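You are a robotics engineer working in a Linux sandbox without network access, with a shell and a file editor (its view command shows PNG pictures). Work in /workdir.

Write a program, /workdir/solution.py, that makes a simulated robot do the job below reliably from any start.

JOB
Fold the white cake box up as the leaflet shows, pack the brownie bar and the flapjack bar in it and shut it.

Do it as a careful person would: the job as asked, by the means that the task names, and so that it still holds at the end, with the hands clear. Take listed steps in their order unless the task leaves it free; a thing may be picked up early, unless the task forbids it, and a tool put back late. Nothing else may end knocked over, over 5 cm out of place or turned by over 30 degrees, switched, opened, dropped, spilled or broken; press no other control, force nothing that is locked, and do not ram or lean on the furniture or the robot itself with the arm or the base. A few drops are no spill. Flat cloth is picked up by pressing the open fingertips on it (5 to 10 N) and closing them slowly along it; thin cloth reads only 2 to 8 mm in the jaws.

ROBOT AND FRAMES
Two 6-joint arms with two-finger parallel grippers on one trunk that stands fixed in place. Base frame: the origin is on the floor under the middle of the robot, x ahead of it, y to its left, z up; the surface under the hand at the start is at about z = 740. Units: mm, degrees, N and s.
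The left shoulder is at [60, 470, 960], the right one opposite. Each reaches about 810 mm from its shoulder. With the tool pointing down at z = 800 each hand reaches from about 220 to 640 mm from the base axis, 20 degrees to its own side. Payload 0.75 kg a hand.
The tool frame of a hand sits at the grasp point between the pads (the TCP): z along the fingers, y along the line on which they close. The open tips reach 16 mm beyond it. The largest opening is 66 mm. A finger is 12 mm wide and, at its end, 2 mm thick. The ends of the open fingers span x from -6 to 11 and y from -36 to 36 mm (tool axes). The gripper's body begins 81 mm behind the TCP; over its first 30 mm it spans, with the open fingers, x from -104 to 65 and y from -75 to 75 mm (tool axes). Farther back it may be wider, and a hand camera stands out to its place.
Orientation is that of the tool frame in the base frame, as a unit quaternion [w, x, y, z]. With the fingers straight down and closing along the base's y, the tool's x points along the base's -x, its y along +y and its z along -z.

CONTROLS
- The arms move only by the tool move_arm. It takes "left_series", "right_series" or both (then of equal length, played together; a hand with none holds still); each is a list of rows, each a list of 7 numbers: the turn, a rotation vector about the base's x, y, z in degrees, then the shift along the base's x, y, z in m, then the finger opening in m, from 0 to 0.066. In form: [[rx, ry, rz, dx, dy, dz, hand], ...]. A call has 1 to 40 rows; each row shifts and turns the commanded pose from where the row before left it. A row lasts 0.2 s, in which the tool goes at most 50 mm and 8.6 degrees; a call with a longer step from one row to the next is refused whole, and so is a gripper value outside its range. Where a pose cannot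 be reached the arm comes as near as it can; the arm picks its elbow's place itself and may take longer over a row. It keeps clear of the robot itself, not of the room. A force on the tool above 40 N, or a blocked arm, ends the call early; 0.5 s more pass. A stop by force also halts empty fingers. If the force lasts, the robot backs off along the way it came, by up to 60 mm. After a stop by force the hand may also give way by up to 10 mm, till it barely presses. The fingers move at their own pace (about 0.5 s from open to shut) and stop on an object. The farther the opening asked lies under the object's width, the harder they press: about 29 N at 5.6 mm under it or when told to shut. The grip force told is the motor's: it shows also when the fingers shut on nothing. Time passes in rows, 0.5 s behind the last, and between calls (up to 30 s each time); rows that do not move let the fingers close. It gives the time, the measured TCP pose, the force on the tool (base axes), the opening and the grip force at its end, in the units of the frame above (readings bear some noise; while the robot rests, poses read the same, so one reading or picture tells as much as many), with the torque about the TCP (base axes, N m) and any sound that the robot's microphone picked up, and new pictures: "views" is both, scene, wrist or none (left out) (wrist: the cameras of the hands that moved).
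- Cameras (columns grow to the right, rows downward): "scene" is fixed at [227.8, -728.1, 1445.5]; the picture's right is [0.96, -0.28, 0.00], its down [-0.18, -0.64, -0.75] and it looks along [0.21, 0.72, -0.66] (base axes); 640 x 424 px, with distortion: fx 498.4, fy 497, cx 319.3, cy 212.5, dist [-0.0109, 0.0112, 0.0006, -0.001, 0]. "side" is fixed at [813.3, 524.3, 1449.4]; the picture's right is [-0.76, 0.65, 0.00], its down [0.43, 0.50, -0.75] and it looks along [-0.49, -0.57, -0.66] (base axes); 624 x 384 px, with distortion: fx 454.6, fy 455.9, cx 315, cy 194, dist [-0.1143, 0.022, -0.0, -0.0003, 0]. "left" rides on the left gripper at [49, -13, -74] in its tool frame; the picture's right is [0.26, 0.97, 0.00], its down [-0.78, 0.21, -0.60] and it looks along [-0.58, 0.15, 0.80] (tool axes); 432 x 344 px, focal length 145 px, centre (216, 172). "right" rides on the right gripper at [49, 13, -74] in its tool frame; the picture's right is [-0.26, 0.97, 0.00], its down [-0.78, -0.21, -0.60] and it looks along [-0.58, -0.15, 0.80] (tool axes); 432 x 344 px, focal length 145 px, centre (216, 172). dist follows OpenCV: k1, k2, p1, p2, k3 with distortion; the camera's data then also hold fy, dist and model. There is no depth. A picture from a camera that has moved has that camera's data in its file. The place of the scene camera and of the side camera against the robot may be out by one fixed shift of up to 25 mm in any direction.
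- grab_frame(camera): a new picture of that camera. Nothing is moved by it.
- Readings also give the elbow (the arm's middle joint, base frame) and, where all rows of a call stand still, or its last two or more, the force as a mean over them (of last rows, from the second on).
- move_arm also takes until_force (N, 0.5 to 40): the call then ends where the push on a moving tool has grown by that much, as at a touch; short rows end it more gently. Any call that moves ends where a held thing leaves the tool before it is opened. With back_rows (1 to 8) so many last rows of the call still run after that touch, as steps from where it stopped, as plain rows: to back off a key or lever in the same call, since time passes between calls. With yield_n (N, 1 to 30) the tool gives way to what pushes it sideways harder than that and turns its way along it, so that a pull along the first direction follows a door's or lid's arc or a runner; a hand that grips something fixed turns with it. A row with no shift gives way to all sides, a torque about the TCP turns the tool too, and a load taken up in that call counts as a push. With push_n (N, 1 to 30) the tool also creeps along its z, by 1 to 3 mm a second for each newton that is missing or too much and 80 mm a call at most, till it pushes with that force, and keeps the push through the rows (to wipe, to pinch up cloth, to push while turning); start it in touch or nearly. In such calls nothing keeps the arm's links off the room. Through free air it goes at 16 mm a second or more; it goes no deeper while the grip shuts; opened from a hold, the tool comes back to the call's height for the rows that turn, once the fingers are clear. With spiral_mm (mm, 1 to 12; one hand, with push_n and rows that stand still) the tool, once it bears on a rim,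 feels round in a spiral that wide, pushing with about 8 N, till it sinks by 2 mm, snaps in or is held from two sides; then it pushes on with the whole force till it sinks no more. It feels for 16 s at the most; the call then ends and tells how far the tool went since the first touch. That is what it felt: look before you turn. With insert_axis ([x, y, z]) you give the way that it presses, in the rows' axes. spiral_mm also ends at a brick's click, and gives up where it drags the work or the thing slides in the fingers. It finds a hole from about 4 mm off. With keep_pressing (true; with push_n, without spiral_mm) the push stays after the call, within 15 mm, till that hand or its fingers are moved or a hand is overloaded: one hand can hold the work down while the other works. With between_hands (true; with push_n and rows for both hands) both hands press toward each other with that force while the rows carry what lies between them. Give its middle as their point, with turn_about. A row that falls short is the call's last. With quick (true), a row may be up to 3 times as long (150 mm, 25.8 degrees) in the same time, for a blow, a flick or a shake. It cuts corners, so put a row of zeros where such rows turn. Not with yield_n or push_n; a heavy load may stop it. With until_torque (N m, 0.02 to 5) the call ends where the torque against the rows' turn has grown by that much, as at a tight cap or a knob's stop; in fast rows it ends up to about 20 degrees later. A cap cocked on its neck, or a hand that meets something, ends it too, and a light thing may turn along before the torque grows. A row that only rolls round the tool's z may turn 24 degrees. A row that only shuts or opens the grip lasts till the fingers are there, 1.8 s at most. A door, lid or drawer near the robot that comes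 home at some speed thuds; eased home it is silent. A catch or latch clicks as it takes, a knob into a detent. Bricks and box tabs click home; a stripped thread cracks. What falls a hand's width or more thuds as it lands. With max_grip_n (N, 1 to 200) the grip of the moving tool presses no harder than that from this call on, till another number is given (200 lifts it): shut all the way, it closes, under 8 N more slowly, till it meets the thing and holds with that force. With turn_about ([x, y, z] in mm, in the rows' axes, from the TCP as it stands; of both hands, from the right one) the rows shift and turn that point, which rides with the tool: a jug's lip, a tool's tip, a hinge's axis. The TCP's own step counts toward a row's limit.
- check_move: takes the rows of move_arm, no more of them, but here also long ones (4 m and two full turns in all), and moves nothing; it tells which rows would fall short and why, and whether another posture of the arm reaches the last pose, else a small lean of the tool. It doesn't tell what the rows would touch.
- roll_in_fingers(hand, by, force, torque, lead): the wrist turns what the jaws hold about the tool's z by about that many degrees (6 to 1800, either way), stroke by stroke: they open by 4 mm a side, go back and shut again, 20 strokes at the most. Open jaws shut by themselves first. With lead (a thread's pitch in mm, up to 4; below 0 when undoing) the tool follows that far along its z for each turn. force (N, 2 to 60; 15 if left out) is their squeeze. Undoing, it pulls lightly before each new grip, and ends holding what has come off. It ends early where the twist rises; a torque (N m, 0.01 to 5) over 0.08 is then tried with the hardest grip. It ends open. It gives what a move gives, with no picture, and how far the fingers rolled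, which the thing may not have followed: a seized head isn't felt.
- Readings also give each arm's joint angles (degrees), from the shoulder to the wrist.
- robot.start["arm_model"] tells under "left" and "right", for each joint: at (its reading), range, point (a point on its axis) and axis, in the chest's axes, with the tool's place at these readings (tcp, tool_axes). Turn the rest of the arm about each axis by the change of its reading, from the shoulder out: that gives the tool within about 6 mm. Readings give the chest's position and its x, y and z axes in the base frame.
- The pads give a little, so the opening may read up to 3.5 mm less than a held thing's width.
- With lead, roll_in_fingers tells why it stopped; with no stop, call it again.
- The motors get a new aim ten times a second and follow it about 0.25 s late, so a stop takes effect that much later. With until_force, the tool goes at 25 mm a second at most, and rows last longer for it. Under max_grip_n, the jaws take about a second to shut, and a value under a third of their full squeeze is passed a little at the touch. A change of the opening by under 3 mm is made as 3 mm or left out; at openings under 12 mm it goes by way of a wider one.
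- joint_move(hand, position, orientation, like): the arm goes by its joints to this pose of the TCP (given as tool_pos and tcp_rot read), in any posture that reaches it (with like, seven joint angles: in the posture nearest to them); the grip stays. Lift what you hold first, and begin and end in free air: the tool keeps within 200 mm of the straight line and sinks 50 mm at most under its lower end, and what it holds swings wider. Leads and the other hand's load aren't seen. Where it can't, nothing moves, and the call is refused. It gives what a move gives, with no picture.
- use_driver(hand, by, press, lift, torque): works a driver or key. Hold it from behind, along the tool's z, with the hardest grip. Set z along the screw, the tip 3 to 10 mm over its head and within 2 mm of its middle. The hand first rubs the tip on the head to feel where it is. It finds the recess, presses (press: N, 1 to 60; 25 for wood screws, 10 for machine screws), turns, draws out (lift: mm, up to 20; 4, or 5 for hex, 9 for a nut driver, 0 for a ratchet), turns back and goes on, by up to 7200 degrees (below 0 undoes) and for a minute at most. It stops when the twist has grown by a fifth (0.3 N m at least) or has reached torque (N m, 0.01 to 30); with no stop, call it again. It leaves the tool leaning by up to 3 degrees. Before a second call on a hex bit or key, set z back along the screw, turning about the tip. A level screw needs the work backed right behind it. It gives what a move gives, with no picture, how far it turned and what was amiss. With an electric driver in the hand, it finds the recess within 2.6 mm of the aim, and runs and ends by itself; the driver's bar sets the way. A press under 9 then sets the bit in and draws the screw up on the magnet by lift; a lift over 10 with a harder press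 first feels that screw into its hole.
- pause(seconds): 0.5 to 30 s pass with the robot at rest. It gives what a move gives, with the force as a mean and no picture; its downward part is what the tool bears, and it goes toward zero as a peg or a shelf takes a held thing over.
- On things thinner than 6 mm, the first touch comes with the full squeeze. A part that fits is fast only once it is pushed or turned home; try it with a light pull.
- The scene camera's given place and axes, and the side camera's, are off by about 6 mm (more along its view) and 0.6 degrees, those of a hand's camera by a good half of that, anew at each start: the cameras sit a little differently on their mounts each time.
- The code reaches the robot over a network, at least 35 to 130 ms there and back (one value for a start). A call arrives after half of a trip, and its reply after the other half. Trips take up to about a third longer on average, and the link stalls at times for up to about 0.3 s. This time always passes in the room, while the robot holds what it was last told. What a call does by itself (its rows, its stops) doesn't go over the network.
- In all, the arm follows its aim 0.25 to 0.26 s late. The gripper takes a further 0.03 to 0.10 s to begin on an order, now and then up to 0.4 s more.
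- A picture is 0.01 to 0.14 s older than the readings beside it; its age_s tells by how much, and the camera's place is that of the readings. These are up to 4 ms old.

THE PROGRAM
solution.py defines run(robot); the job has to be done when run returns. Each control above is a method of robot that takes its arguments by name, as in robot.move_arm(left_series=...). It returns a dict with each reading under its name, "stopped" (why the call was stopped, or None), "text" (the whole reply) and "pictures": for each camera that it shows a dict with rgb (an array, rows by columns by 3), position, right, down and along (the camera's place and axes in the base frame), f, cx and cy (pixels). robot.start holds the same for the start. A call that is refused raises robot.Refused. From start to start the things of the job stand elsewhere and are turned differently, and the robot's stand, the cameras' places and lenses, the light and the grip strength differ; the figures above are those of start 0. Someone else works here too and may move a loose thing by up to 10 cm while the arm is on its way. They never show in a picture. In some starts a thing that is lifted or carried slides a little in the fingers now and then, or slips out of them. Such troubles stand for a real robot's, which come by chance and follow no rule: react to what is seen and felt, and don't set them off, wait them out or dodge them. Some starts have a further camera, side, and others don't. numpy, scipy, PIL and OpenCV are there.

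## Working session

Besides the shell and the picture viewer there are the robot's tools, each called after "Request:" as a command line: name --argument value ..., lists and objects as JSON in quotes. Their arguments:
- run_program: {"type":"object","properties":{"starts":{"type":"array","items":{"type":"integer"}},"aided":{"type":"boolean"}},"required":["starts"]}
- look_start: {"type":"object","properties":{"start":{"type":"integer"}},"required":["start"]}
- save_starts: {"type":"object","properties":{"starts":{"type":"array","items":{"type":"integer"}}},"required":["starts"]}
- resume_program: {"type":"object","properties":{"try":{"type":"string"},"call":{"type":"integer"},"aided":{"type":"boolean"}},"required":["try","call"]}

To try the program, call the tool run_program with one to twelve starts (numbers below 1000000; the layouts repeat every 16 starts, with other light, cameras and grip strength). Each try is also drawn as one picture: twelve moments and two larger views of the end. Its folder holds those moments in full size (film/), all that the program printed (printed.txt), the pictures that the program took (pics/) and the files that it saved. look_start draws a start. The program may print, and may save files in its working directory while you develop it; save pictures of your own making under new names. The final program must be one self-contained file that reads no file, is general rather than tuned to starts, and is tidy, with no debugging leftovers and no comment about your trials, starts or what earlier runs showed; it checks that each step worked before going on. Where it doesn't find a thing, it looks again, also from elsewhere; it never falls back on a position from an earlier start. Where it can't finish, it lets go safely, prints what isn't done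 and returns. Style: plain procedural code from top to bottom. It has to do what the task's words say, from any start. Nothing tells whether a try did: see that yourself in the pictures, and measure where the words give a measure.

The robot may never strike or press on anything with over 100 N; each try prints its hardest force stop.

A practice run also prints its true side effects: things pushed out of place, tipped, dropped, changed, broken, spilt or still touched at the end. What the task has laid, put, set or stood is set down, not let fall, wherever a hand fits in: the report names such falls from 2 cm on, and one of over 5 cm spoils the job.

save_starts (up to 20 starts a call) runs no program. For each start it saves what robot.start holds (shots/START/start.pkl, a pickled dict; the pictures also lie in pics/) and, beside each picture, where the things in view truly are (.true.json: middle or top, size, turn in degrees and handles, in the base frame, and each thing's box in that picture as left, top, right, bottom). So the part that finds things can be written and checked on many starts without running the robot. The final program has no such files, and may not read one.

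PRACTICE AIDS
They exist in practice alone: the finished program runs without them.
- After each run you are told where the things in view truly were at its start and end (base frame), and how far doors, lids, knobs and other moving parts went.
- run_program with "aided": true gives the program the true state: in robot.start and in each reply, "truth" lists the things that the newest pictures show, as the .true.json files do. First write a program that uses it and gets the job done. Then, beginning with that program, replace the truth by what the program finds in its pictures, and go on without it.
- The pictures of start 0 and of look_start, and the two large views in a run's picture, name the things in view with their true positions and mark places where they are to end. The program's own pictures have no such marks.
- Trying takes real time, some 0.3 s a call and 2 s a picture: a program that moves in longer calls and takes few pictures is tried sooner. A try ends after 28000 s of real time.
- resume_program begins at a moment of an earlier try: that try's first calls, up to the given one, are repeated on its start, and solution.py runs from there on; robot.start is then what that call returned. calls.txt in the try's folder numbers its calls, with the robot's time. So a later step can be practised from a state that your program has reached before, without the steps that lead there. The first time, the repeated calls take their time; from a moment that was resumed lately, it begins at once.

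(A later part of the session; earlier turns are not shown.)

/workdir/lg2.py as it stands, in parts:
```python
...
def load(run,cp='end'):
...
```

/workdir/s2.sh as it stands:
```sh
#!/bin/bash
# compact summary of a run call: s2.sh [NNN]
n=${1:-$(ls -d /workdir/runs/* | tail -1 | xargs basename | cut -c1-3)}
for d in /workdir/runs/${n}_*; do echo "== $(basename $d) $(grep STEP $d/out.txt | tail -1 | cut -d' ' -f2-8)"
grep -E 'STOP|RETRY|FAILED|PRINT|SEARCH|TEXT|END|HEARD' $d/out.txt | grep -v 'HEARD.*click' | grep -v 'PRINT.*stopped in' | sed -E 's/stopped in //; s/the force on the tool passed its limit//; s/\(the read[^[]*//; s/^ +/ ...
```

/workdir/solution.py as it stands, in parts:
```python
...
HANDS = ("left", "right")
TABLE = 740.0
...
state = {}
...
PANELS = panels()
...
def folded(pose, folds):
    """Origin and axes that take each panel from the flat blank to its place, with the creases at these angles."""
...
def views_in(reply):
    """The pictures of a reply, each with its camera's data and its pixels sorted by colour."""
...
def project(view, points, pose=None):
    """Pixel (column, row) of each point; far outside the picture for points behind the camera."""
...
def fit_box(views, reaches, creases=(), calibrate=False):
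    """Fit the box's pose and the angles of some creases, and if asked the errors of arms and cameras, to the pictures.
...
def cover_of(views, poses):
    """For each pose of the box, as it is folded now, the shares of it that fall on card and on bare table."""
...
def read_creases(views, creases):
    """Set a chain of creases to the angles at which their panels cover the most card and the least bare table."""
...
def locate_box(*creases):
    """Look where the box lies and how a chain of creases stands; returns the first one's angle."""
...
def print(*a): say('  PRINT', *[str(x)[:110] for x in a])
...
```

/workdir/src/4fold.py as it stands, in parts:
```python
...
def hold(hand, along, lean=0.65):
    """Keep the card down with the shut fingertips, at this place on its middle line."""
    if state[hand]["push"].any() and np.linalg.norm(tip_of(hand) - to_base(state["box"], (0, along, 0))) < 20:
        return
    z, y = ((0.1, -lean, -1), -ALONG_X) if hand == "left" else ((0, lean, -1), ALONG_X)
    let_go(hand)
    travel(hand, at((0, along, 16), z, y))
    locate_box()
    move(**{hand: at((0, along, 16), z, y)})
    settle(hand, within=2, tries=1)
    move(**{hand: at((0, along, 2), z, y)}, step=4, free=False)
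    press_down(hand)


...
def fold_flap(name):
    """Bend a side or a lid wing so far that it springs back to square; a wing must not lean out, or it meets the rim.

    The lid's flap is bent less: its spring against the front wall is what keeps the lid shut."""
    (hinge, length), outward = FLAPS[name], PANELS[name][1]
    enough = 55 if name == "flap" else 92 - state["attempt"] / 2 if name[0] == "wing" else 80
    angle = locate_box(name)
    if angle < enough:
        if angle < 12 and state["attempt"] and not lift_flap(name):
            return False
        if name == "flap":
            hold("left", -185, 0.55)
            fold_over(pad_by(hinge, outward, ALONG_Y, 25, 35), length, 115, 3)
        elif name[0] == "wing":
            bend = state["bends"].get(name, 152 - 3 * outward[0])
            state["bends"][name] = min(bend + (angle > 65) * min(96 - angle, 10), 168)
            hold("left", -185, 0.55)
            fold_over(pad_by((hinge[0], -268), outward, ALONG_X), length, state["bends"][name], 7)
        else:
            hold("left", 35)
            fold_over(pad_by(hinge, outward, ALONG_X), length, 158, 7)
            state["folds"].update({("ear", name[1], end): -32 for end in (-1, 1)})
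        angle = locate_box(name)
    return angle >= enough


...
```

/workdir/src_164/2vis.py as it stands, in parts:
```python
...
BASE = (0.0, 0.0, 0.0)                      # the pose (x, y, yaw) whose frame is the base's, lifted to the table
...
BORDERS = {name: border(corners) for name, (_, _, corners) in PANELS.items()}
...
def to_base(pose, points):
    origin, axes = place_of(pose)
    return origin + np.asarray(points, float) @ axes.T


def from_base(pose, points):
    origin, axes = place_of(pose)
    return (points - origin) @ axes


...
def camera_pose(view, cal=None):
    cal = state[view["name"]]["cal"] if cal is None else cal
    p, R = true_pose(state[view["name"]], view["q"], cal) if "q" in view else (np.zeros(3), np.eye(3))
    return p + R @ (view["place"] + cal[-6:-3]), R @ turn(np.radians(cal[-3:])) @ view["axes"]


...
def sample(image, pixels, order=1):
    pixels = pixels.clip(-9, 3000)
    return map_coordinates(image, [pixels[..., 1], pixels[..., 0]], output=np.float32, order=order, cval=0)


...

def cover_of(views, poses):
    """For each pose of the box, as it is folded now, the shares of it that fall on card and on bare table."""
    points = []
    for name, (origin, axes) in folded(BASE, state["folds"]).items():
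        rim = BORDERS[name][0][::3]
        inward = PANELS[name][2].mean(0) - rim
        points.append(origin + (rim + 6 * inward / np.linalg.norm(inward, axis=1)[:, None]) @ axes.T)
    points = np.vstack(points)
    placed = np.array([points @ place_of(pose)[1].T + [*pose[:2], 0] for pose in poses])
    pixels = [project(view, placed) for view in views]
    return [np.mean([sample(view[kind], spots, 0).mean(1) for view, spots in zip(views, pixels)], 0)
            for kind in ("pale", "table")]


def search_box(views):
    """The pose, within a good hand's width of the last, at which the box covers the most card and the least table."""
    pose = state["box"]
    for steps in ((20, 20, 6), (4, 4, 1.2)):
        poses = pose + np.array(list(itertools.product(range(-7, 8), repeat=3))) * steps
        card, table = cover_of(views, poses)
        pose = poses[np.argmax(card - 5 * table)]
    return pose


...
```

Request:
run_program --starts '[1035,1030,230,235]' --aided true

```text
start 1035: the program ran to its end; ended at 1163 s after 612 calls; force stops 0; side effects: none; picture: runs/170_start1035/film.png
truly, at the start (base frame, mm): white cake box middle [358.0, -59.0, 741.0], turned 158.0 degrees; brownie bar middle [312.0, 265.0, 749.0], turned 131.0 degrees; white cake box inside top [358.0, -61.0, 743.0], turned 158.0 degrees; flapjack bar middle [596.0, 224.0, 749.0], turned 161.0 degrees; white cake box right side middle [258.0, -18.0, 741.0], turned to -0.0 degrees (shut 90.0, open 0.0); white cake box back wall middle [315.0, -164.0, 741.0], turned to -0.0 degrees (shut 90.0, open 0.0); white cake box left side middle [459.0, -101.0, 741.0], turned to -0.0 degrees (shut 90.0, open 0.0); white cake box front wall middle [402.0, 45.0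, 741.0], turned to -0.0 degrees (shut 90.0, open 0.0); white cake box wall top middle [413.0, 73.0, 741.0], turned to -0.0 degrees (shut 90.0, open 0.0); white cake box right back ear middle [216.0, -122.0, 741.0], turned to 0.0 degrees (shut 90.0, open 0.0); white cake box right front ear middle [301.0, 86.0, 741.0], turned to -0.0 degrees (shut 90.0, open 0.0); white cake box left back ear middle [416.0, -205.0, 741.0], turned to 0.0 degrees (shut 90.0, open 0.0); white cake box left front ear middle [501.0, 3.0, 741.0], turned to -0.0 degrees (shut 90.0, open 0.0); white cake box inner wall middle [424.0, 100.0, 741.0], turned to -0.0 degrees (shut 90.0, open 0.0); white cake box lid middle [274.0, -264.0, 741.0], turned to -0.0 degrees (shut 90.0, open 0.0); white cake box right lid wing middle [183.0, -230.0, 741.0], turned to 0.0 degrees (shut 90.0, open 0.0)
truly, at the end (base frame, mm): white cake box middle [400.0, 107.0, 741.0], turned -178.0 degrees; brownie bar middle [400.0, 130.0, 752.0], turned 92.0 degrees; white cake box inside top [400.0, 105.0, 743.0], turned -178.0 degrees; flapjack bar middle [402.0, 69.0, 752.0], turned 92.0 degrees; white cake box wall top middle [397.0, 190.0, 794.0], turned to 90.6 degrees (shut 90.0, open 0.0); white cake box right front ear middle [345.0, 188.0, 768.0], turned to 89.6 degrees (shut 90.0, open 0.0); white cake box front wall middle [397.0, 194.0, 768.0], turned to 89.5 degrees (shut 90.0, open 0.0); white cake box inner wall middle [397.0, 186.0, 768.0], turned to 88.6 degrees (shut 90.0, open 0.0); white cake box lid flap middle [398.0, 182.0, 772.0], turned to 88.3 degrees (shut 90.0, open 0.0); white cake box left front ear middle [449.0, 192.0, 768.0], turned to 89.6 degrees (shut 90.0, open 0.0); white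 cake box lid middle [401.0, 100.0, 794.0], turned to 91.6 degrees (shut 90.0, open 0.0); white cake box right lid wing middle [323.0, 101.0, 774.0], turned to 88.2 degrees (shut 90.0, open 0.0); white cake box right side middle [319.0, 104.0, 768.0], turned to 90.5 degrees (shut 90.0, open 0.0); white cake box left lid wing middle [476.0, 107.0, 774.0], turned to 92.6 degrees (shut 90.0, open 0.0); white cake box left side middle [481.0, 110.0, 768.0], turned to 90.5 degrees (shut 90.0, open 0.0); white cake box right back ear middle [351.0, 23.0, 768.0], turned to 92.9 degrees (shut 90.0, open 0.0)
truly, parts that move: white cake box right side turns from 90 (shut) to 0 (open) degrees: -0 at the start, -0 to 158 on the way, 90.5 at the end; white cake box back wall turns from 90 (shut) to 0 (open) degrees: -0 at the start, -1.7 to 90.6 on the way, 88.5 at the end; white cake box left side turns from 90 (shut) to 0 (open) degrees: -0 at the start, -0 to 151.5 on the way, 90.5 at the end; white cake box front wall turns from 90 (shut) to 0 (open) degrees: -0 at the start, -0.1 to 90.6 on the way, 89.5 at the end; white cake box wall top turns from 90 (shut) to 0 (open) degrees: -0 at the start, -0.1 to 95 on the way, 90.6 at the end; white cake box right back ear turns from 90 (shut) to 0 (open) degrees: 0 at the start, -69 to 157.4 on the way, 92.9 at the end; white cake box right front ear turns from 90 (shut) to 0 (open) degrees: -0 at the start, -69 to 148.5 on the way, 89.6 at the end; white cake box left back ear turns from 90 (shut) to 0 (open) degrees: 0 at the start, -46.4 to 156.2 on the way, 92.1 at the end

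start 1030: the program ran to its end; ended at 1906 s after 1087 calls; force stops 1, the hardest at 40 N; side effects: none; picture: runs/170_start1030/film.png
truly, at the start (base frame, mm): white cake box middle [420.0, -283.0, 741.0], turned 141.0 degrees; brownie bar middle [363.0, 2.0, 749.0], turned -87.0 degrees; white cake box inside top [419.0, -285.0, 743.0], turned 141.0 degrees; flapjack bar middle [526.0, -28.0, 749.0], turned 71.0 degrees; leaflet middle [505.0, -550.0, 873.0], turned -132.0 degrees; white cake box left side middle [504.0, -351.0, 741.0], turned to -0.0 degrees (shut 90.0, open 0.0); white cake box left back ear middle [434.0, -439.0, 741.0], turned to 0.0 degrees (shut 90.0, open 0.0); white cake box back wall middle [349.0, -372.0, 741.0], turned to -0.0 degrees (shut 90.0, open 0.0); white cake box left front ear middle [574.0, -263.0, 741.0], turned to -0.0 degrees (shut 90.0, open 0.0); white cake box left lid wing middle [355.0, -520.0, 741.0], turned to 0.0 degrees (shut 90.0, open 0.0); white cake box front wall middle [491.0, -195.0, 741.0], turned to -0.0 degrees (shut 90.0, open 0.0); white cake box lid middle [281.0, -456.0, 741.0], turned to 0.0 degrees (shut 90.0, open 0.0); white cake box right side middle [335.0, -216.0, 741.0], turned to -0.0 degrees (shut 90.0, open 0.0); white cake box right back ear middle [265.0, -304.0, 741.0], turned to 0.0 degrees (shut 90.0, open 0.0); white cake box right front ear middle [406.0, -128.0, 741.0], turned to -0.0 degrees (shut 90.0, open 0.0); white cake box wall top middle [509.0, -172.0, 741.0], turned to -0.0 degrees (shut 90.0, open 0.0)
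truly, at the end (base frame, mm): white cake box middle [398.0, 86.0, 741.0], turned 179.0 degrees; brownie bar middle [536.0, 236.0, 749.0], turned -121.0 degrees; white cake box inside top [398.0, 84.0, 743.0], turned 179.0 degrees; flapjack bar middle [575.0, 71.0, 749.0], turned 88.0 degrees; white cake box lid flap middle [393.0, -231.0, 758.0], turned to 49.1 degrees (shut 90.0, open 0.0); white cake box wall top middle [399.0, 169.0, 795.0], turned to 85.6 degrees (shut 90.0, open 0.0); white cake box right front ear middle [347.0, 170.0, 768.0], turned to 89.6 degrees (shut 90.0, open 0.0); white cake box front wall middle [399.0, 172.0, 768.0], turned to 89.5 degrees (shut 90.0, open 0.0); white cake box inner wall middle [399.0, 165.0, 769.0], turned to 93.6 degrees (shut 90.0, open 0.0); white cake box left front ear middle [451.0, 168.0, 768.0], turned to 89.6 degrees (shut 90.0, open 0.0); leaflet middle [505.0, -550.0, 873.0], turned -132.0 degrees; white cake box right lid wing middle [297.0, -138.0, 746.0], turned to 11.8 degrees (shut 90.0, open 0.0); white cake box lid middle [394.0, -136.0, 742.0], turned to 0.0 degrees (shut 90.0, open 0.0); white cake box right side middle [316.0, 87.0, 768.0], turned to 89.6 degrees (shut 90.0, open 0.0); white cake box left lid wing middle [491.0, -141.0, 747.0], turned to 15.1 degrees (shut 90.0, open 0.0); white cake box left side middle [479.0, 84.0, 768.0], turned to 90.5 degrees (shut 90.0, open 0.0)
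truly, parts that move: white cake box left side turns from 90 (shut) to 0 (open) degrees: -0 at the start, -0 to 148.5 on the way, 90.5 at the end; white cake box left back ear turns from 90 (shut) to 0 (open) degrees: 0 at the start, -34.8 to 156.9 on the way, 92.5 at the end; white cake box back wall turns from 90 (shut) to 0 (open) degrees: -0 at the start, -1.9 to 90.6 on the way, 0 at the end; white cake box left front ear turns from 90 (shut) to 0 (open) degrees: -0 at the start, -34.8 to 148.6 on the way, 89.6 at the end; white cake box left lid wing turns from 90 (shut) to 0 (open) degrees: 0 at the start, 0 to 18.2 on the way, 15.1 at the end; white cake box front wall turns from 90 (shut) to 0 (open) degrees: -0 at the start, -0.1 to 90.8 on the way, 89.5 at the end; white cake box lid turns from 90 (shut) to 0 (open) degrees: 0 at the start, -1.1 to 18.2 on the way, 0 at the end; white cake box right side turns from 90 (shut) to 0 (open) degrees: -0 at the start, -0 to 156.2 on the way, 89.6 at the end

start 230: the program ran to its end; ended at 1219 s after 626 calls; force stops 0; side effects: none; picture: runs/170_start230/film.png
truly, at the start (base frame, mm): white cake box middle [420.0, -283.0, 741.0], turned 141.0 degrees; brownie bar middle [363.0, 2.0, 749.0], turned -88.0 degrees; white cake box inside top [419.0, -285.0, 743.0], turned 141.0 degrees; flapjack bar middle [526.0, -28.0, 749.0], turned 71.0 degrees; white cake box left side middle [504.0, -351.0, 741.0], turned to -0.0 degrees (shut 90.0, open 0.0); white cake box back wall middle [349.0, -372.0, 741.0], turned to -0.0 degrees (shut 90.0, open 0.0); white cake box left back ear middle [433.0, -439.0, 741.0], turned to 0.0 degrees (shut 90.0, open 0.0); leaflet middle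 [505.0, -550.0, 873.0], turned -132.0 degrees; white cake box front wall middle [490.0, -195.0, 741.0], turned to -0.0 degrees (shut 90.0, open 0.0); white cake box right side middle [335.0, -216.0, 741.0], turned to -0.0 degrees (shut 90.0, open 0.0); white cake box left front ear middle [574.0, -263.0, 741.0], turned to -0.0 degrees (shut 90.0, open 0.0); white cake box right back ear middle [265.0, -304.0, 741.0], turned to 0.0 degrees (shut 90.0, open 0.0); white cake box wall top middle [509.0, -172.0, 741.0], turned to -0.0 degrees (shut 90.0, open 0.0); white cake box lid middle [281.0, -456.0, 741.0], turned to 0.0 degrees (shut 90.0, open 0.0); white cake box left lid wing middle [355.0, -520.0, 741.0], turned to 0.0 degrees (shut 90.0, open 0.0); white cake box inner wall middle [528.0, -149.0, 741.0], turned to -0.0 degrees (shut 90.0, open 0.0)
truly, at the end (base frame, mm): white cake box middle [409.0, 86.0, 741.0], turned 178.0 degrees; brownie bar middle [408.0, 109.0, 752.0], turned -93.0 degrees; white cake box inside top [409.0, 84.0, 743.0], turned 178.0 degrees; flapjack bar middle [405.0, 47.0, 752.0], turned 87.0 degrees; white cake box wall top middle [412.0, 170.0, 794.0], turned to 92.1 degrees (shut 90.0, open 0.0); white cake box right front ear middle [360.0, 171.0, 768.0], turned to 89.6 degrees (shut 90.0, open 0.0); white cake box front wall middle [412.0, 173.0, 768.0], turned to 89.5 degrees (shut 90.0, open 0.0); white cake box inner wall middle [412.0, 166.0, 768.0], turned to 88.2 degrees (shut 90.0, open 0.0); white cake box lid flap middle [412.0, 162.0, 773.0], turned to 86.4 degrees (shut 90.0, open 0.0); white cake box left front ear middle [464.0, 168.0, 768.0], turned to 89.6 degrees (shut 90.0, open 0.0); leaflet middle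 [505.0, -550.0, 873.0], turned -132.0 degrees; white cake box right side middle [327.0, 89.0, 768.0], turned to 89.9 degrees (shut 90.0, open 0.0); white cake box right lid wing middle [333.0, 85.0, 774.0], turned to 94.3 degrees (shut 90.0, open 0.0); white cake box lid middle [409.0, 79.0, 794.0], turned to 92.3 degrees (shut 90.0, open 0.0); white cake box left lid wing middle [483.0, 80.0, 774.0], turned to 96.8 degrees (shut 90.0, open 0.0); white cake box left side middle [490.0, 83.0, 768.0], turned to 90.4 degrees (shut 90.0, open 0.0)
truly, parts that move: white cake box left side turns from 90 (shut) to 0 (open) degrees: -0 at the start, -0 to 159 on the way, 90.4 at the end; white cake box back wall turns from 90 (shut) to 0 (open) degrees: -0 at the start, -1.7 to 90.6 on the way, 87.7 at the end; white cake box left back ear turns from 90 (shut) to 0 (open) degrees: 0 at the start, -71.9 to 158.5 on the way, 91.3 at the end; white cake box front wall turns from 90 (shut) to 0 (open) degrees: -0 at the start, -0.1 to 90.5 on the way, 89.5 at the end; white cake box right side turns from 90 (shut) to 0 (open) degrees: -0 at the start, -0 to 154.7 on the way, 89.9 at the end; white cake box left front ear turns from 90 (shut) to 0 (open) degrees: -0 at the start, -72 to 152.8 on the way, 89.6 at the end; white cake box right back ear turns from 90 (shut) to 0 (open) degrees: 0 at the start, -58.2 to 157.2 on the way, 90.9 at the end; white cake box wall top turns from 90 (shut) to 0 (open) degrees: -0 at the start, -0 to 96.8 on the way, 92.1 at the end

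start 235: the program ran to its end; ended at 1144 s after 609 calls; force stops 0; side effects: none; picture: runs/170_start235/film.png
truly, at the start (base frame, mm): white cake box middle [358.0, -59.0, 741.0], turned 158.0 degrees; brownie bar middle [312.0, 265.0, 749.0], turned 131.0 degrees; white cake box inside top [358.0, -61.0, 743.0], turned 158.0 degrees; flapjack bar middle [596.0, 224.0, 749.0], turned 161.0 degrees; white cake box right side middle [258.0, -18.0, 741.0], turned to -0.0 degrees (shut 90.0, open 0.0); white cake box right back ear middle [216.0, -122.0, 741.0], turned to 0.0 degrees (shut 90.0, open 0.0); white cake box back wall middle [315.0, -164.0, 741.0], turned to -0.0 degrees (shut 90.0, open 0.0); white cake box right front ear middle [301.0, 86.0, 741.0], turned to -0.0 degrees (shut 90.0, open 0.0); white cake box front wall middle [402.0, 45.0, 741.0], turned to -0.0 degrees (shut 90.0, open 0.0); white cake box inner wall middle [424.0, 100.0, 741.0], turned to -0.0 degrees (shut 90.0, open 0.0); white cake box wall top middle [413.0, 73.0, 741.0], turned to -0.0 degrees (shut 90.0, open 0.0); white cake box left side middle [459.0, -101.0, 741.0], turned to -0.0 degrees (shut 90.0, open 0.0); white cake box left back ear middle [416.0, -205.0, 741.0], turned to 0.0 degrees (shut 90.0, open 0.0); white cake box right lid wing middle [183.0, -230.0, 741.0], turned to 0.0 degrees (shut 90.0, open 0.0); white cake box lid middle [274.0, -264.0, 741.0], turned to -0.0 degrees (shut 90.0, open 0.0); white cake box left front ear middle [501.0, 3.0, 741.0], turned to -0.0 degrees (shut 90.0, open 0.0)
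truly, at the end (base frame, mm): white cake box middle [398.0, 106.0, 741.0], turned 178.0 degrees; brownie bar middle [402.0, 124.0, 752.0], turned 88.0 degrees; white cake box inside top [398.0, 104.0, 743.0], turned 178.0 degrees; flapjack bar middle [400.0, 62.0, 752.0], turned 87.0 degrees; white cake box wall top middle [401.0, 189.0, 794.0], turned to 93.9 degrees (shut 90.0, open 0.0); white cake box front wall middle [401.0, 192.0, 768.0], turned to 89.5 degrees (shut 90.0, open 0.0); white cake box inner wall middle [401.0, 186.0, 768.0], turned to 86.5 degrees (shut 90.0, open 0.0); white cake box lid flap middle [401.0, 181.0, 772.0], turned to 86.0 degrees (shut 90.0, open 0.0); white cake box left front ear middle [453.0, 187.0, 767.0], turned to 89.6 degrees (shut 90.0, open 0.0); white cake box lid middle [397.0, 99.0, 794.0], turned to 92.5 degrees (shut 90.0, open 0.0); white cake box right lid wing middle [322.0, 105.0, 774.0], turned to 94.2 degrees (shut 90.0, open 0.0); white cake box right side middle [316.0, 109.0, 768.0], turned to 89.7 degrees (shut 90.0, open 0.0); white cake box left lid wing middle [473.0, 99.0, 774.0], turned to 93.6 degrees (shut 90.0, open 0.0); white cake box left side middle [478.0, 102.0, 768.0], turned to 91.4 degrees (shut 90.0, open 0.0); white cake box back wall middle [394.0, 18.0, 768.0], turned to 87.6 degrees (shut 90.0, open 0.0); white cake box left back ear middle [446.0, 20.0, 767.0], turned to 90.0 degrees (shut 90.0, open 0.0)
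truly, parts that move: white cake box right side turns from 90 (shut) to 0 (open) degrees: -0 at the start, -0 to 155.6 on the way, 89.7 at the end; white cake box right back ear turns from 90 (shut) to 0 (open) degrees: 0 at the start, -61.2 to 156.9 on the way, 89.5 at the end; white cake box back wall turns from 90 (shut) to 0 (open) degrees: -0 at the start, -1 to 90.6 on the way, 87.6 at the end; white cake box right front ear turns from 90 (shut) to 0 (open) degrees: -0 at the start, -61.3 to 148 on the way, 89.6 at the end; white cake box front wall turns from 90 (shut) to 0 (open) degrees: -0 at the start, -0.1 to 90.5 on the way, 89.5 at the end; white cake box inner wall turns from 90 (shut) to 0 (open) degrees: -0 at the start, -0 to 110.7 on the way, 86.5 at the end; white cake box wall top turns from 90 (shut) to 0 (open) degrees: -0 at the start, -0 to 94.1 on the way, 93.9 at the end; white cake box left side turns from 90 (shut) to 0 (open) degrees: -0 at the start, -0 to 158.3 on the way, 91.4 at the end
```

```bash
cd /workdir && ./s2.sh 170; grep -E "located.* (RW|LW) " runs/170_start1035/out.txt | cut -c1-150; echo; sed -n '/STEP 17/,$p' runs/170_start1030/out.txt | cut -c1-170 | head -70
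```

```text
== 170_start1030 22 raise_back FAILED call 1079 t=1887 cpu=30
RETRY bring_blank 1
RETRY bring_blank 2
STOP 230 fold_ear:1183>brush:291 row 10 (right hand): the held thing left the tool; the commanded pose is now the mea [-1.  0.  3.] [-1. -3.  1.]
STOP 289 fold_ear:1182 row 5 (right hand):  at 40 N [-6.  6.  2.] [1. 1. 0.]
SEARCH [398.1 -19.3  -2.6] -> [398.1 -27.3  -1.4]
RETRY fold_ear -1 1 1
STOP 379 roll_front:1295>brush:291 row 2 (left hand): the held thing left the tool; the commanded pose is now the measu [  9. -10.   2.] [-3. -3.  2.]
PRINT Cut short in logged: the box isn't where it was
SEARCH [418.9  98.3   0. ] -> [462.9  78.3 -49.2]
RETRY raise_back 1
PRINT Cut short in logged: the box isn't where it was
SEARCH [423.7 150.9 -23.1] -> [419.7 202.9   3.3]
PRINT Cut short in logged: the box isn't where it was
SEARCH [417.  208.9  -1.5] -> [497.  364.9 -25.5]
PRINT Cut short in logged: the front wall isn't between the fingers
SEARCH [419.4 231.5  -4.9] -> [543.4 323.5 -50.5]
RETRY raise_back 4
TEXT 674 ['left hand out of reach, approached as far as the arm can: row 2 (row 2: joint 2 at its end (1 is at the shoulder); short by 3.0 mm and 0.0 
PRINT Cut short in logged: a row was out of reach
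SEARCH [438.7  85.2  -0.9] -> [434.7 101.2  -0.9]
RETRY raise_back 5
RETRY raise_back 6
RETRY raise_back 7
RETRY raise_back 8
RETRY raise_back 9
RETRY raise_back 10
RETRY raise_back 11
STEP 22 raise_back FAILED call 1079 t=1887 cpu=30 peak 35 l raise_back:1403>hold:1046>press_down:284>shift_aim:268 | LF=49
END RS=90 LS=90 RFE=90 LFE=90 RBE=95 LBE=92 FW=90 WT=86 IW=94 BW=0 LID=0 RW=12 LW=15 LF=49 [135. 153.   9.] [177. -11.   9.]
== 170_start1035 29 shut ok call 612 t=1162 cpu=2
RETRY bring_blank 1
STOP 383 lift_flap:1092>bear:276>shift_aim:268 row 4 (right hand): the held thing left the tool; the commanded pose is now the meas [-5. -0. -0.] [-5.
END RS=90 LS=90 RFE=90 LFE=90 RBE=93 LBE=92 FW=90 WT=91 IW=89 BW=41 LID=92 RW=88 LW=93 LF=88 [ 1. 23. 12.] [  1. -38.  12.]
== 170_start230 29 shut ok call 626 t=1218 cpu=2
RETRY bring_blank 1
RETRY bring_blank 2
STOP 408 lift_flap:1092>bear:276>shift_aim:268 row 4 (right hand): the held thing left the tool; the commanded pose is now the meas [3. 0. 1.] [-4. -4
END RS=90 LS=90 RFE=90 LFE=90 RBE=86 LBE=94 FW=90 WT=92 IW=88 BW=39 LID=92 RW=94 LW=97 LF=86 [-2. 23. 12.] [ -3. -39.  12.]
== 170_start235 29 shut ok call 609 t=1143 cpu=2
RETRY bring_blank 1
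STOP 315 roll_front:1295>brush:291 row 2 (left hand): the held thing left the tool; the commanded pose is now the measu [ 3. -4.  0.] [-6. -5.  2.]
STOP 320 roll_front:1295>brush:291 row 2 (left hand): the held thing left the tool; the commanded pose is now the measu [-3.  3.  0.] [-4. -3.  1.]
END RS=90 LS=91 RFE=90 LFE=90 RBE=90 LBE=90 FW=90 WT=94 IW=86 BW=88 LID=92 RW=94 LW=94 LF=86 [ 3. 18. 12.] [  4. -44.  12.]
  #463 located [396.  106.    1.1] dbox [ 4.   1.  -0.1] bare 0.010 RW 14/16 | 
  #473 located [395.1 108.2   1.8] dbox [ 3.9 -0.2  0.2] bare 0.020 RW 93/87 | RW=87
  #477 located [395.2 108.4   1.7] dbox [ 3.8 -0.4  0.3] bare 0.028 LW 18/21 | 
  #487 located [395.4 106.6   1.6] dbox [3.6 1.4 0.4] bare 0.000 LW 94/93 | LW=93

STEP 17 roll_front ok call 414 t=805 cpu=1 peak 34 l roll_front:1298>pinch_wall:1229>grip:298 | 
  #415 bar brownie 0.29 [534. 239.  56.] true [535.0, 235.0, 749.0] 59.00 0
  #416 bar brownie 0.62 [533. 240.  62.] true [535.0, 235.0, 749.0] 59.00 0
  #416 bar flapjack 0.62 [573.  73.  86.] true [573.0, 70.0, 749.0] 88.00 0
  plan ('left', array([533., 240.,  62.]), array([520., 240.,  60.]), (0, 0))
  plan ('left', array([573.,  73.,  86.]), array([580., 135.,  90.]), (0, 0.55))
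  #422 located [400.8 -22.4  -2.8] dbox [ 0.2 -3.6 -0.2] bare 0.000 | RS=90 LS=90 LFE=90
  #425 grip take_front:1320 8.70 19.70
  #432 located [401.5  90.    0.2] dbox [ 1.5 -3.  -0.2] bare 0.000 | WT=92 IW=87
STEP 18 move_on LID ok call 433 t=835 cpu=2 peak 19 l move_on:1362>place_box:1352>shift_box:1326>take_front:1317 | 
  #438 located [401.5  90.1   0.2] dbox [ 1.5 -3.1 -0.2] bare 0.000 | 
  #448 located [403.1  90.4   0.7] dbox [ 1.9 -3.4 -0.7] bare 0.000 RW 11/12 | RW=12
  LIFT RW True [8 w5 g6][5 w-6 g0] 
STEP 19 lift_flap RW ok call 449 t=857 cpu=1 peak 26 r lift_flap:1078 | 
  #454 located [403.5  90.7   0.6] dbox [ 1.5 -3.7 -0.6] bare 0.000 | 
  #468 located [405.   90.9  -0.3] dbox [ 1.  -2.9 -0.7] bare 0.000 LW 12/14 | LW=14
  LIFT LW True [5 w5 g6][0 w-8 g0] 
STEP 20 lift_flap LW ok call 469 t=882 cpu=1 peak 31 r lift_flap:1078 | 
  #474 located [404.9  90.9  -0.4] dbox [ 1.1 -2.9 -0.6] bare 0.000 | 
  LIFT LF True [6 w5 g5][2 w2 g6] 
STEP 21 lift_flap LF ok call 482 t=904 cpu=0 peak 31 r lift_flap:1090 | LF=17
  #486 located [408.8 102.7  -0.9] dbox [ 0.2 -3.7 -0.1] bare 0.000 | 
  PRINT Cut short in logged: the box isn't where it was
  #512 grip back_off:1535 0.00 23.80
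  SEARCH [418.9  98.3   0. ] -> [462.9  78.3 -49.2]
  RETRY raise_back 1
  #520 located [409.7 102.8  -0.1] dbox [ 1.3 -4.8 -0.9] bare 0.104 LF 6/21 | RBE=95 LBE=92 BW=91 LID=4 LF=21
  #525 located [409.9 136.3  -0.5] dbox [1.1 8.7 0.5] tilt 7 bare 0.093 | BW=28 LID=2
  #537 located [411.8 134.3 -11.3] dbox [  5.2 117.7   9.3] tilt 15 bare 0.049 LF 54/20 | 
  LIFT LF True [14 w3 g4][11 w-8 g0] 
  #541 located [410.4 123.1 -12.1] dbox [  8.6 129.9  10.1] tilt 16 bare 0.055 | LBE=89
  PRINT Cut short in logged: the box isn't where it was
  #567 grip back_off:1535 0.00 23.20
  SEARCH [423.7 150.9 -23.1] -> [419.7 202.9   3.3]
  PRINT Cut short in logged: the box isn't where it was
  SEARCH [417.  208.9  -1.5] -> [497.  364.9 -25.5]
  #591 located [417.  207.   -1.6] dbox [ 1.  47.   0.6] tilt 17 bare 0.159 BW -2/28 LID 31/0 | RBE=92 LBE=86 LID=0 LW=18 LF=29
  #595 located [419.4 231.5  -4.9] dbox [ 2.6 17.5 -0.1] tilt 13 bare 0.038 | 
  #600 grip take_front:1320 0.00 23.60
  PRINT Cut short in logged: the front wall isn't between the fingers
  #602 grip back_off:1535 0.00 23.30
  SEARCH [419.4 231.5  -4.9] -> [543.4 323.5 -50.5]
  #615 located [426.9 273.3  -8.7] dbox [ 1.1 -6.3 -0.3] tilt 18 bare 0.012 BW 3/26 LID 7/0 | BW=26
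  #619 located [407.5 262.9  -9.1] dbox [30.5 -0.9 -7.9] tilt 10 bare 0.018 | 
  #622 grip take_front:1320 9.20 17.50
  #629 located [435.   93.5  -0.5] dbox [ 1.  -4.5 -0.5] bare 0.021 | WT=90 IW=89 LW=15
  RETRY raise_back 4
  #632 located [435.   93.4   0.3] dbox [ 1.  -4.4 -1.3] bare 0.013 LF 36/29 | 
  #636 located [435.9  69.6   0.1] dbox [ 0.1 19.4 -1.1] bare 0.004 | BW=28
  #659 located [439.3  79.1  -1.4] dbox [-2.3  7.9  0.4] bare 0.015 BW -5/18 LID 50/2 | LBE=90 BW=18
  #668 located [438.7  85.2  -0.9] dbox [-1.7  1.8 -0.1] tilt 2 bare 0.015 | BW=9 LF=57
  TEXT 674 ['left hand out of reach, approached as far as the arm can: row 2 (row 2: joint 2 at its end (1 is at the shoulder); short by 3.0 mm and 0.0 degrees)']
  PRINT Cut short in logged: a row was out of reach
  #676 grip back_off:1535 0.00 22.20
  SEARCH [438.7  85.2  -0.9] -> [434.7 101.2  -0.9]
  #689 located [434.4 102.1  -1.5] dbox [ 1.6 -4.1 -0.5] bare 0.013 BW 9/9 LID 1/0 | 
  #693 located [434.8 102.1  -1.6] dbox [ 1.2 -4.1 -0.4] bare 0.019 | 
  #700 grip take_front:1320 8.80 13.00
  #707 located [400.4  91.4   0.3] dbox [ 1.6 -3.4 -0.3] bare 0.012 | WT=88 IW=91
  RETRY raise_back 5
  #710 located [400.5  91.5   0.3] dbox [ 1.5 -3.5 -0.3] bare 0.000 LF 56/57 | 
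  #714 located [401.4  91.5   0. ] dbox [ 0.6 -3.5 -0. ] bare 0.000 | 
  #737 located [403.5  88.8  -0.3] dbox [-0.5 -1.8  0.3] bare 0.006 BW 6/14 LID 12/0 | RBE=95 LBE=92 BW=14
  #746 located [403.9  91.2  -0.3] dbox [-0.9 -4.2  0.3] bare 0.000 | BW=1 LF=54
  RETRY raise_back 6
  #756 located [403.9  88.3  -0.2] dbox [-0.9 -3.3  0.2] tilt 1 bare 0.000 LF 45/49 | LF=49
  #762 located [402.8  88.9  -0.1] dbox [ 0.2 -2.9  0.1] bare 0.000 | 
  #785 located [404.7  86.5  -0.5] dbox [ 0.3 -3.5 -0.5] bare 0.025 BW 0/0 LID 0/0 | 
  #794 located [405.2  87.9  -0.6] dbox [-0.2 -4.9 -0.4] bare 0.000 | LF=47
  RETRY raise_back 7
```

View /workdir/runs/170_start1030/film.png

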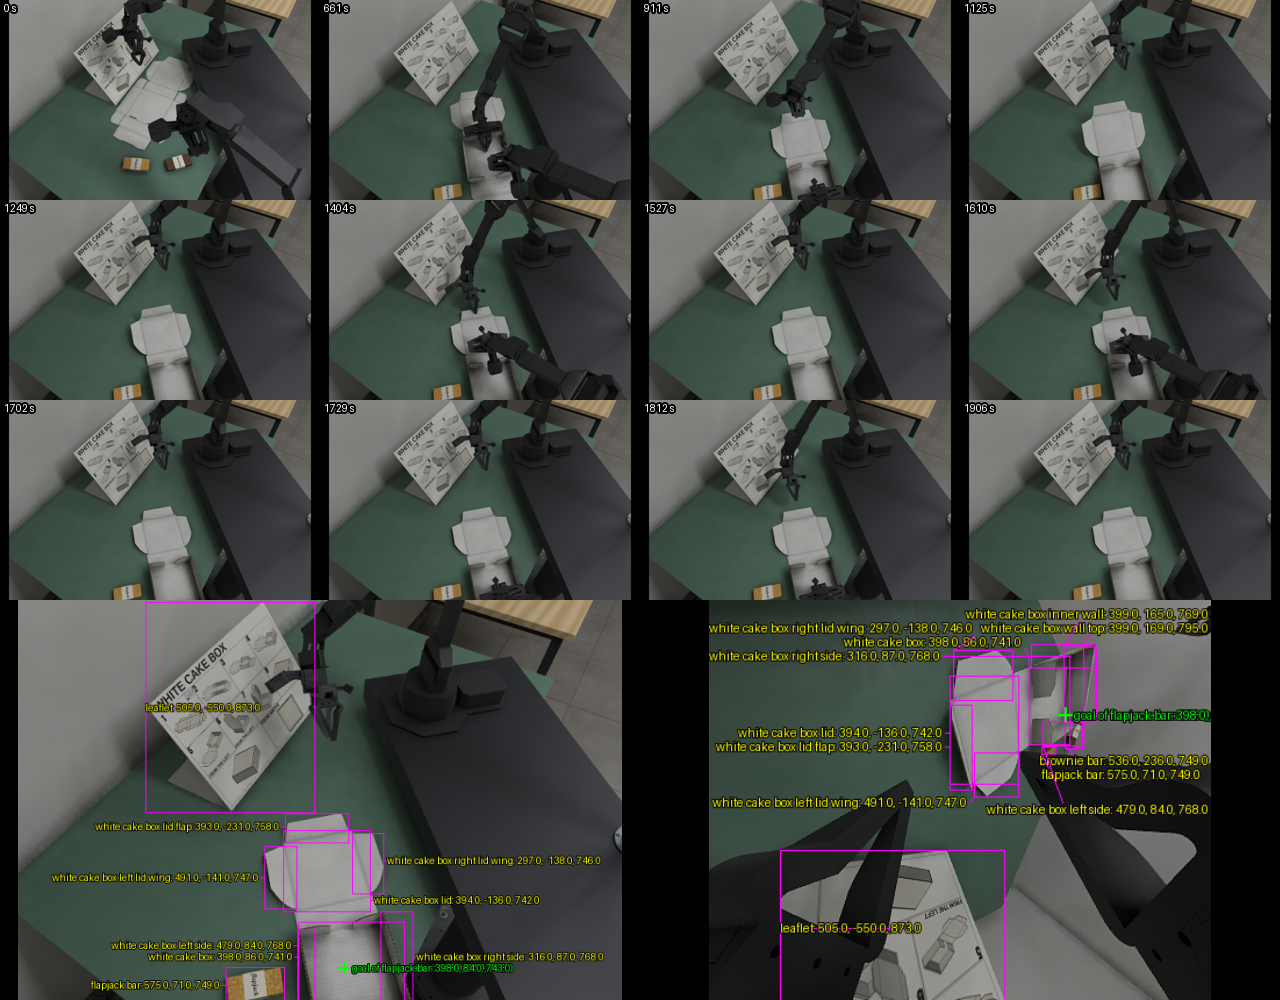

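```bash
cd /workdir && cat > look1.py <<'E'
import sys, pickle, numpy as np, cv2
src = open('solution.py').read().split('HARNESS = ')[0]
exec(src)
run, cp, calls = sys.argv[1], sys.argv[2], list(map(int, sys.argv[3:]))
LOG = pickle.load(open(f'runs/{run}/log.pkl', 'rb'))
state.update(pickle.load(open(f'runs/{run}/cp_{cp}.pkl', 'rb'))[1])
rows = []
for c in calls:
    ent = [e for e in LOG if c - 2 <= e[0] <= c]
    views = []
    for n, r, q, box, folds, w in ent:
        for h in HANDS: state[h]['q'] = q[h]
        views += views_in(r)
    state['box'] = ent[0][3].copy(); state['folds'] = dict(ent[0][4])
    print(c, ent[0][5], state['box'])
    read_creases(views, ('back', 'lid')); print(' read', state['folds']['back'], state['folds']['lid'])
    print(fit_box(views, (14, 8, 4, 3), ('back', 'lid')), state['box'], state['folds']['back'], state['folds']['lid'])
    ims = []
    for v in views:
        print(' ', v['name'], cover_of([v], [state['box']]))
        im = v['rgb'].copy(); im = (255 * (im / 255) ** 0.7).astype('u1')[..., ::-1].copy()
        m = im.copy(); m[v['table']] = (0, 160, 0); m[v['pale']] = (255, 255, 255)
        for name, (o, a) in folded(state['box'], state['folds']).items():
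            px = project(v, o + PANELS[name][2] @ a.T).clip(-3000, 3000)
            for i in (im, m): cv2.polylines(i, [px.round().astype(np.int32)], True, (0, 0, 255), 1)
        ims.append(np.vstack([cv2.resize(i, (i.shape[1] * 400 // i.shape[0], 400)) for i in (im, m)]))
    rows.append(np.hstack(ims))
cv2.imwrite('v/a.png', np.vstack(rows))
E
python3 - <<'E'
import pickle
L=pickle.load(open('/workdir/runs/170_start1030/log.pkl','rb'))
print([(e[0],list(e[1]['pictures'])[0][0],e[5].split('>')[-2]) for e in L if 483<e[0]<526 and '>' in e[5]])
E
```

```text
[(484, 's', 'locate_box:814'), (485, 'l', 'locate_box:814'), (486, 'r', 'locate_box:814'), (507, 's', 'locate_box:814'), (508, 'l', 'locate_box:814'), (509, 'r', 'locate_box:814'), (515, 's', 'find_box_again:827'), (516, 'l', 'find_box_again:827'), (517, 'r', 'find_box_again:827'), (518, 's', 'locate_box:814'), (519, 'l', 'locate_box:814'), (520, 'r', 'locate_box:814'), (523, 's', 'locate_box:814'), (524, 'l', 'locate_box:814'), (525, 'r', 'locate_box:814')]
```

```bash
cd /workdir && python3 look1.py 170_start1030 21 509
```

```text
509 raise_back:1397>locate_box:814>look:781 [408.78870592 102.72420729  -0.90828516]
 read 90 18
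[96  0 20] [4.18851575e+02 9.83183523e+01 1.71702250e-02] 90.46269526875675 18.621322276761312
  scene [array([0.2548387], dtype=float32), array([0.07741936], dtype=float32)]
  left [array([0.13548388], dtype=float32), array([0.], dtype=float32)]
  right [array([0.7580645], dtype=float32), array([0.03870968], dtype=float32)]
```

View /workdir/v/a.png

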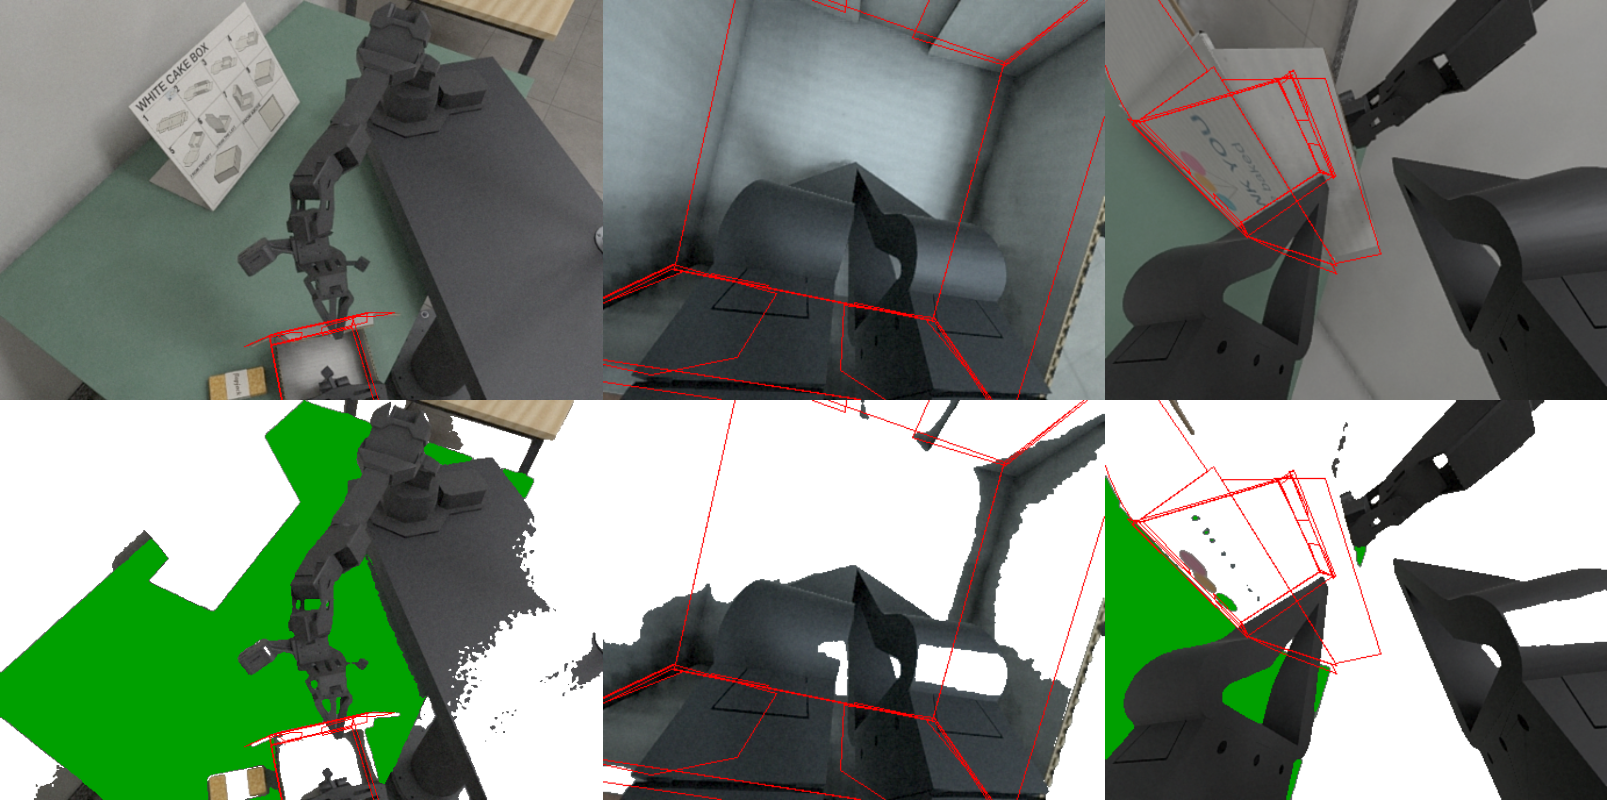

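```bash
cd /workdir && python3 - <<'E'
p='src/2vis.py'; s=open(p).read()
old=s[s.index('def cover_of(views, poses):'):s.index('def search_box(views):')]
new='''def cover_of(views, poses):
    """For each pose of the box, as it is folded now, the shares of it that fall on card and on bare table.

    A panel counts for little in a picture that shows it edge-on."""
    points, normals, shares = [], [], 0.0
    for name, (origin, axes) in folded(BASE, state["folds"]).items():
        rim = BORDERS[name][0][::3]
        inward = PANELS[name][2].mean(0) - rim
        points += list(origin + (rim + 6 * inward / np.linalg.norm(inward, axis=1)[:, None]) @ axes.T - [0, 0, TABLE])
        normals += [axes[:, 2]] * len(rim)
    points = np.array(points)
    placed = np.array([to_base(pose, points) for pose in poses])
    for view in views:
        rays = points - from_base(state["box"], camera_pose(view)[0])
        facing = np.abs((rays * normals).sum(1)) / np.linalg.norm(rays, axis=1)
        pixels, weight = project(view, placed), np.interp(facing, (0.15, 0.4), (0, 1))
        shares += np.array([(sample(view[kind], pixels, 0) * weight).mean(1) for kind in ("pale", "table")])
    return shares / len(views)


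'''
s=s.replace(old,new); open(p,'w').write(s)
p='src/4fold.py'; s=open(p).read()
s=s.replace('152 - 3 * outward[0])\n            state["bends"]','153 - 4 * outward[0])\n            state["bends"]')
open(p,'w').write(s)
E
./b2.sh
cat > cov.py <<'E'
import sys, pickle, glob, numpy as np, cv2, collections
old = open('final_164.py').read(); exec(open('solution.py').read().split('HARNESS = ')[0])
exec(old[old.index('def cover_of'):old.index('def search_box')].replace('def cover_of', 'def cover_old'))
R = collections.defaultdict(list)
for d in sys.argv[1:]:
    LOG = pickle.load(open(f'{d}/log.pkl', 'rb')); state.clear(); state.update(pickle.load(open(f'{d}/cp_4.pkl', 'rb'))[1])
    n4 = pickle.load(open(f'{d}/cp_4.pkl', 'rb'))[0]
    for i, e in enumerate(LOG[:-4]):
        if e[0] > n4 and 'locate_box' in e[5] and 'scene' in e[1]['pictures'] and len(e[1]['pictures']) == 1:
            views = []
            for n, r, q, box, folds, w in LOG[i:i + 3]:
                for h in HANDS: state[h]['q'] = q[h]
                views += views_in(r)
            nxt = LOG[i + 3]
            state['box'] = nxt[3].copy(); state['folds'] = dict(e[4])
            # creases as read in this look
            key = e[5].split('>locate')[0]; key = '>'.join(k.split(':')[0] for k in key.split('>')[-2:])
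            line = int(e[5].split('>locate')[0].split(':')[-1]); text = open(f'{d}/solution.py').read().split('\n')[line - 1]
            if 'locate_box()' not in text:
                T = {}
                for x in LOG[:i + 3]:
                    t = x[1].get('truth', []); t = t['things'] if isinstance(t, dict) else t
                    T.update({a['name'].replace('white cake box ', ''): a.get('now') for a in t})
                for k, nm in {'right side': ('side', -1), 'left side': ('side', 1), 'front wall': 'front', 'wall top': 'top', 'inner wall': 'inner', 'right lid wing': ('wing', -1), 'left lid wing': ('wing', 1), 'lid flap': 'flap'}.items():
                    if nm in nxt[4]: state['folds'][nm] = nxt[4][nm]
                if 'back' in text:
                    state['box'] = e[3].copy(); read_creases(views, ('back', 'lid')); fit_box(views, (14, 8, 4, 3), ('back', 'lid'))
            v = views[:2] if 'back' in state['folds'] else views
            poses = state['box'] + np.array([(0, 0, 0), (35, 0, 0), (-35, 0, 0), (0, 35, 0), (0, -35, 0)])
            out = []
            for f in (cover_old, cover_of):
                c, t = f(v, poses); sh = t / (c + t + 0.02); out += [sh[0], sh[1:].mean()]
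            R[key].append(out)
for k, v in R.items():
    v = np.array(v); print(f'{k:28s} n={len(v):3d} old max {v[:,0].max():.3f} moved {v[:,1].mean():.3f} | new max {v[:,2].max():.3f} moved {v[:,3].mean():.3f}')
E
time python3 cov.py runs/163_* runs/170_start230 runs/170_start235 runs/170_start1035
```

```text
lift_flap                    n=113 old max 0.012 moved 0.155 | new max 0.013 moved 0.147
fold_flap                    n=150 old max 0.036 moved 0.203 | new max 0.031 moved 0.188
fold_flap>hold               n= 15 old max 0.002 moved 0.106 | new max 0.002 moved 0.106
fold_ear>hold                n= 30 old max 0.015 moved 0.168 | new max 0.014 moved 0.155
fold_ear                     n= 61 old max 0.038 moved 0.176 | new max 0.022 moved 0.156
draw_box>hold                n= 15 old max 0.383 moved 0.333 | new max 0.350 moved 0.305
move_on>place_box            n= 30 old max 0.010 moved 0.180 | new max 0.004 moved 0.167
raise_front                  n= 30 old max 0.025 moved 0.171 | new max 0.008 moved 0.152
roll_front                   n= 16 old max 0.003 moved 0.196 | new max 0.003 moved 0.183
shift_box>take_front         n= 15 old max 0.548 moved 0.431 | new max 0.491 moved 0.403
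raise_back>hold              n= 30 old max 0.010 moved 0.202 | new max 0.010 moved 0.187
raise_back                   n= 15 old max 0.022 moved 0.207 | new max 0.026 moved 0.157
stand_lid                    n= 30 old max 0.020 moved 0.224 | new max 0.013 moved 0.203
stand_lid>take_front         n= 15 old max 0.006 moved 0.222 | new max 0.011 moved 0.192
pack                         n= 31 old max 0.020 moved 0.225 | new max 0.017 moved 0.202
shut>is_shut                 n= 15 old max 0.033 moved 0.243 | new max 0.022 moved 0.219
shut>lead_lid                n= 15 old max 0.075 moved 0.221 | new max 0.040 moved 0.193
roll_front>hold              n=  1 old max 0.002 moved 0.247 | new max 0.000 moved 0.213
real	1m19.629s
user	1m16.152s
sys	0m2.049s
```

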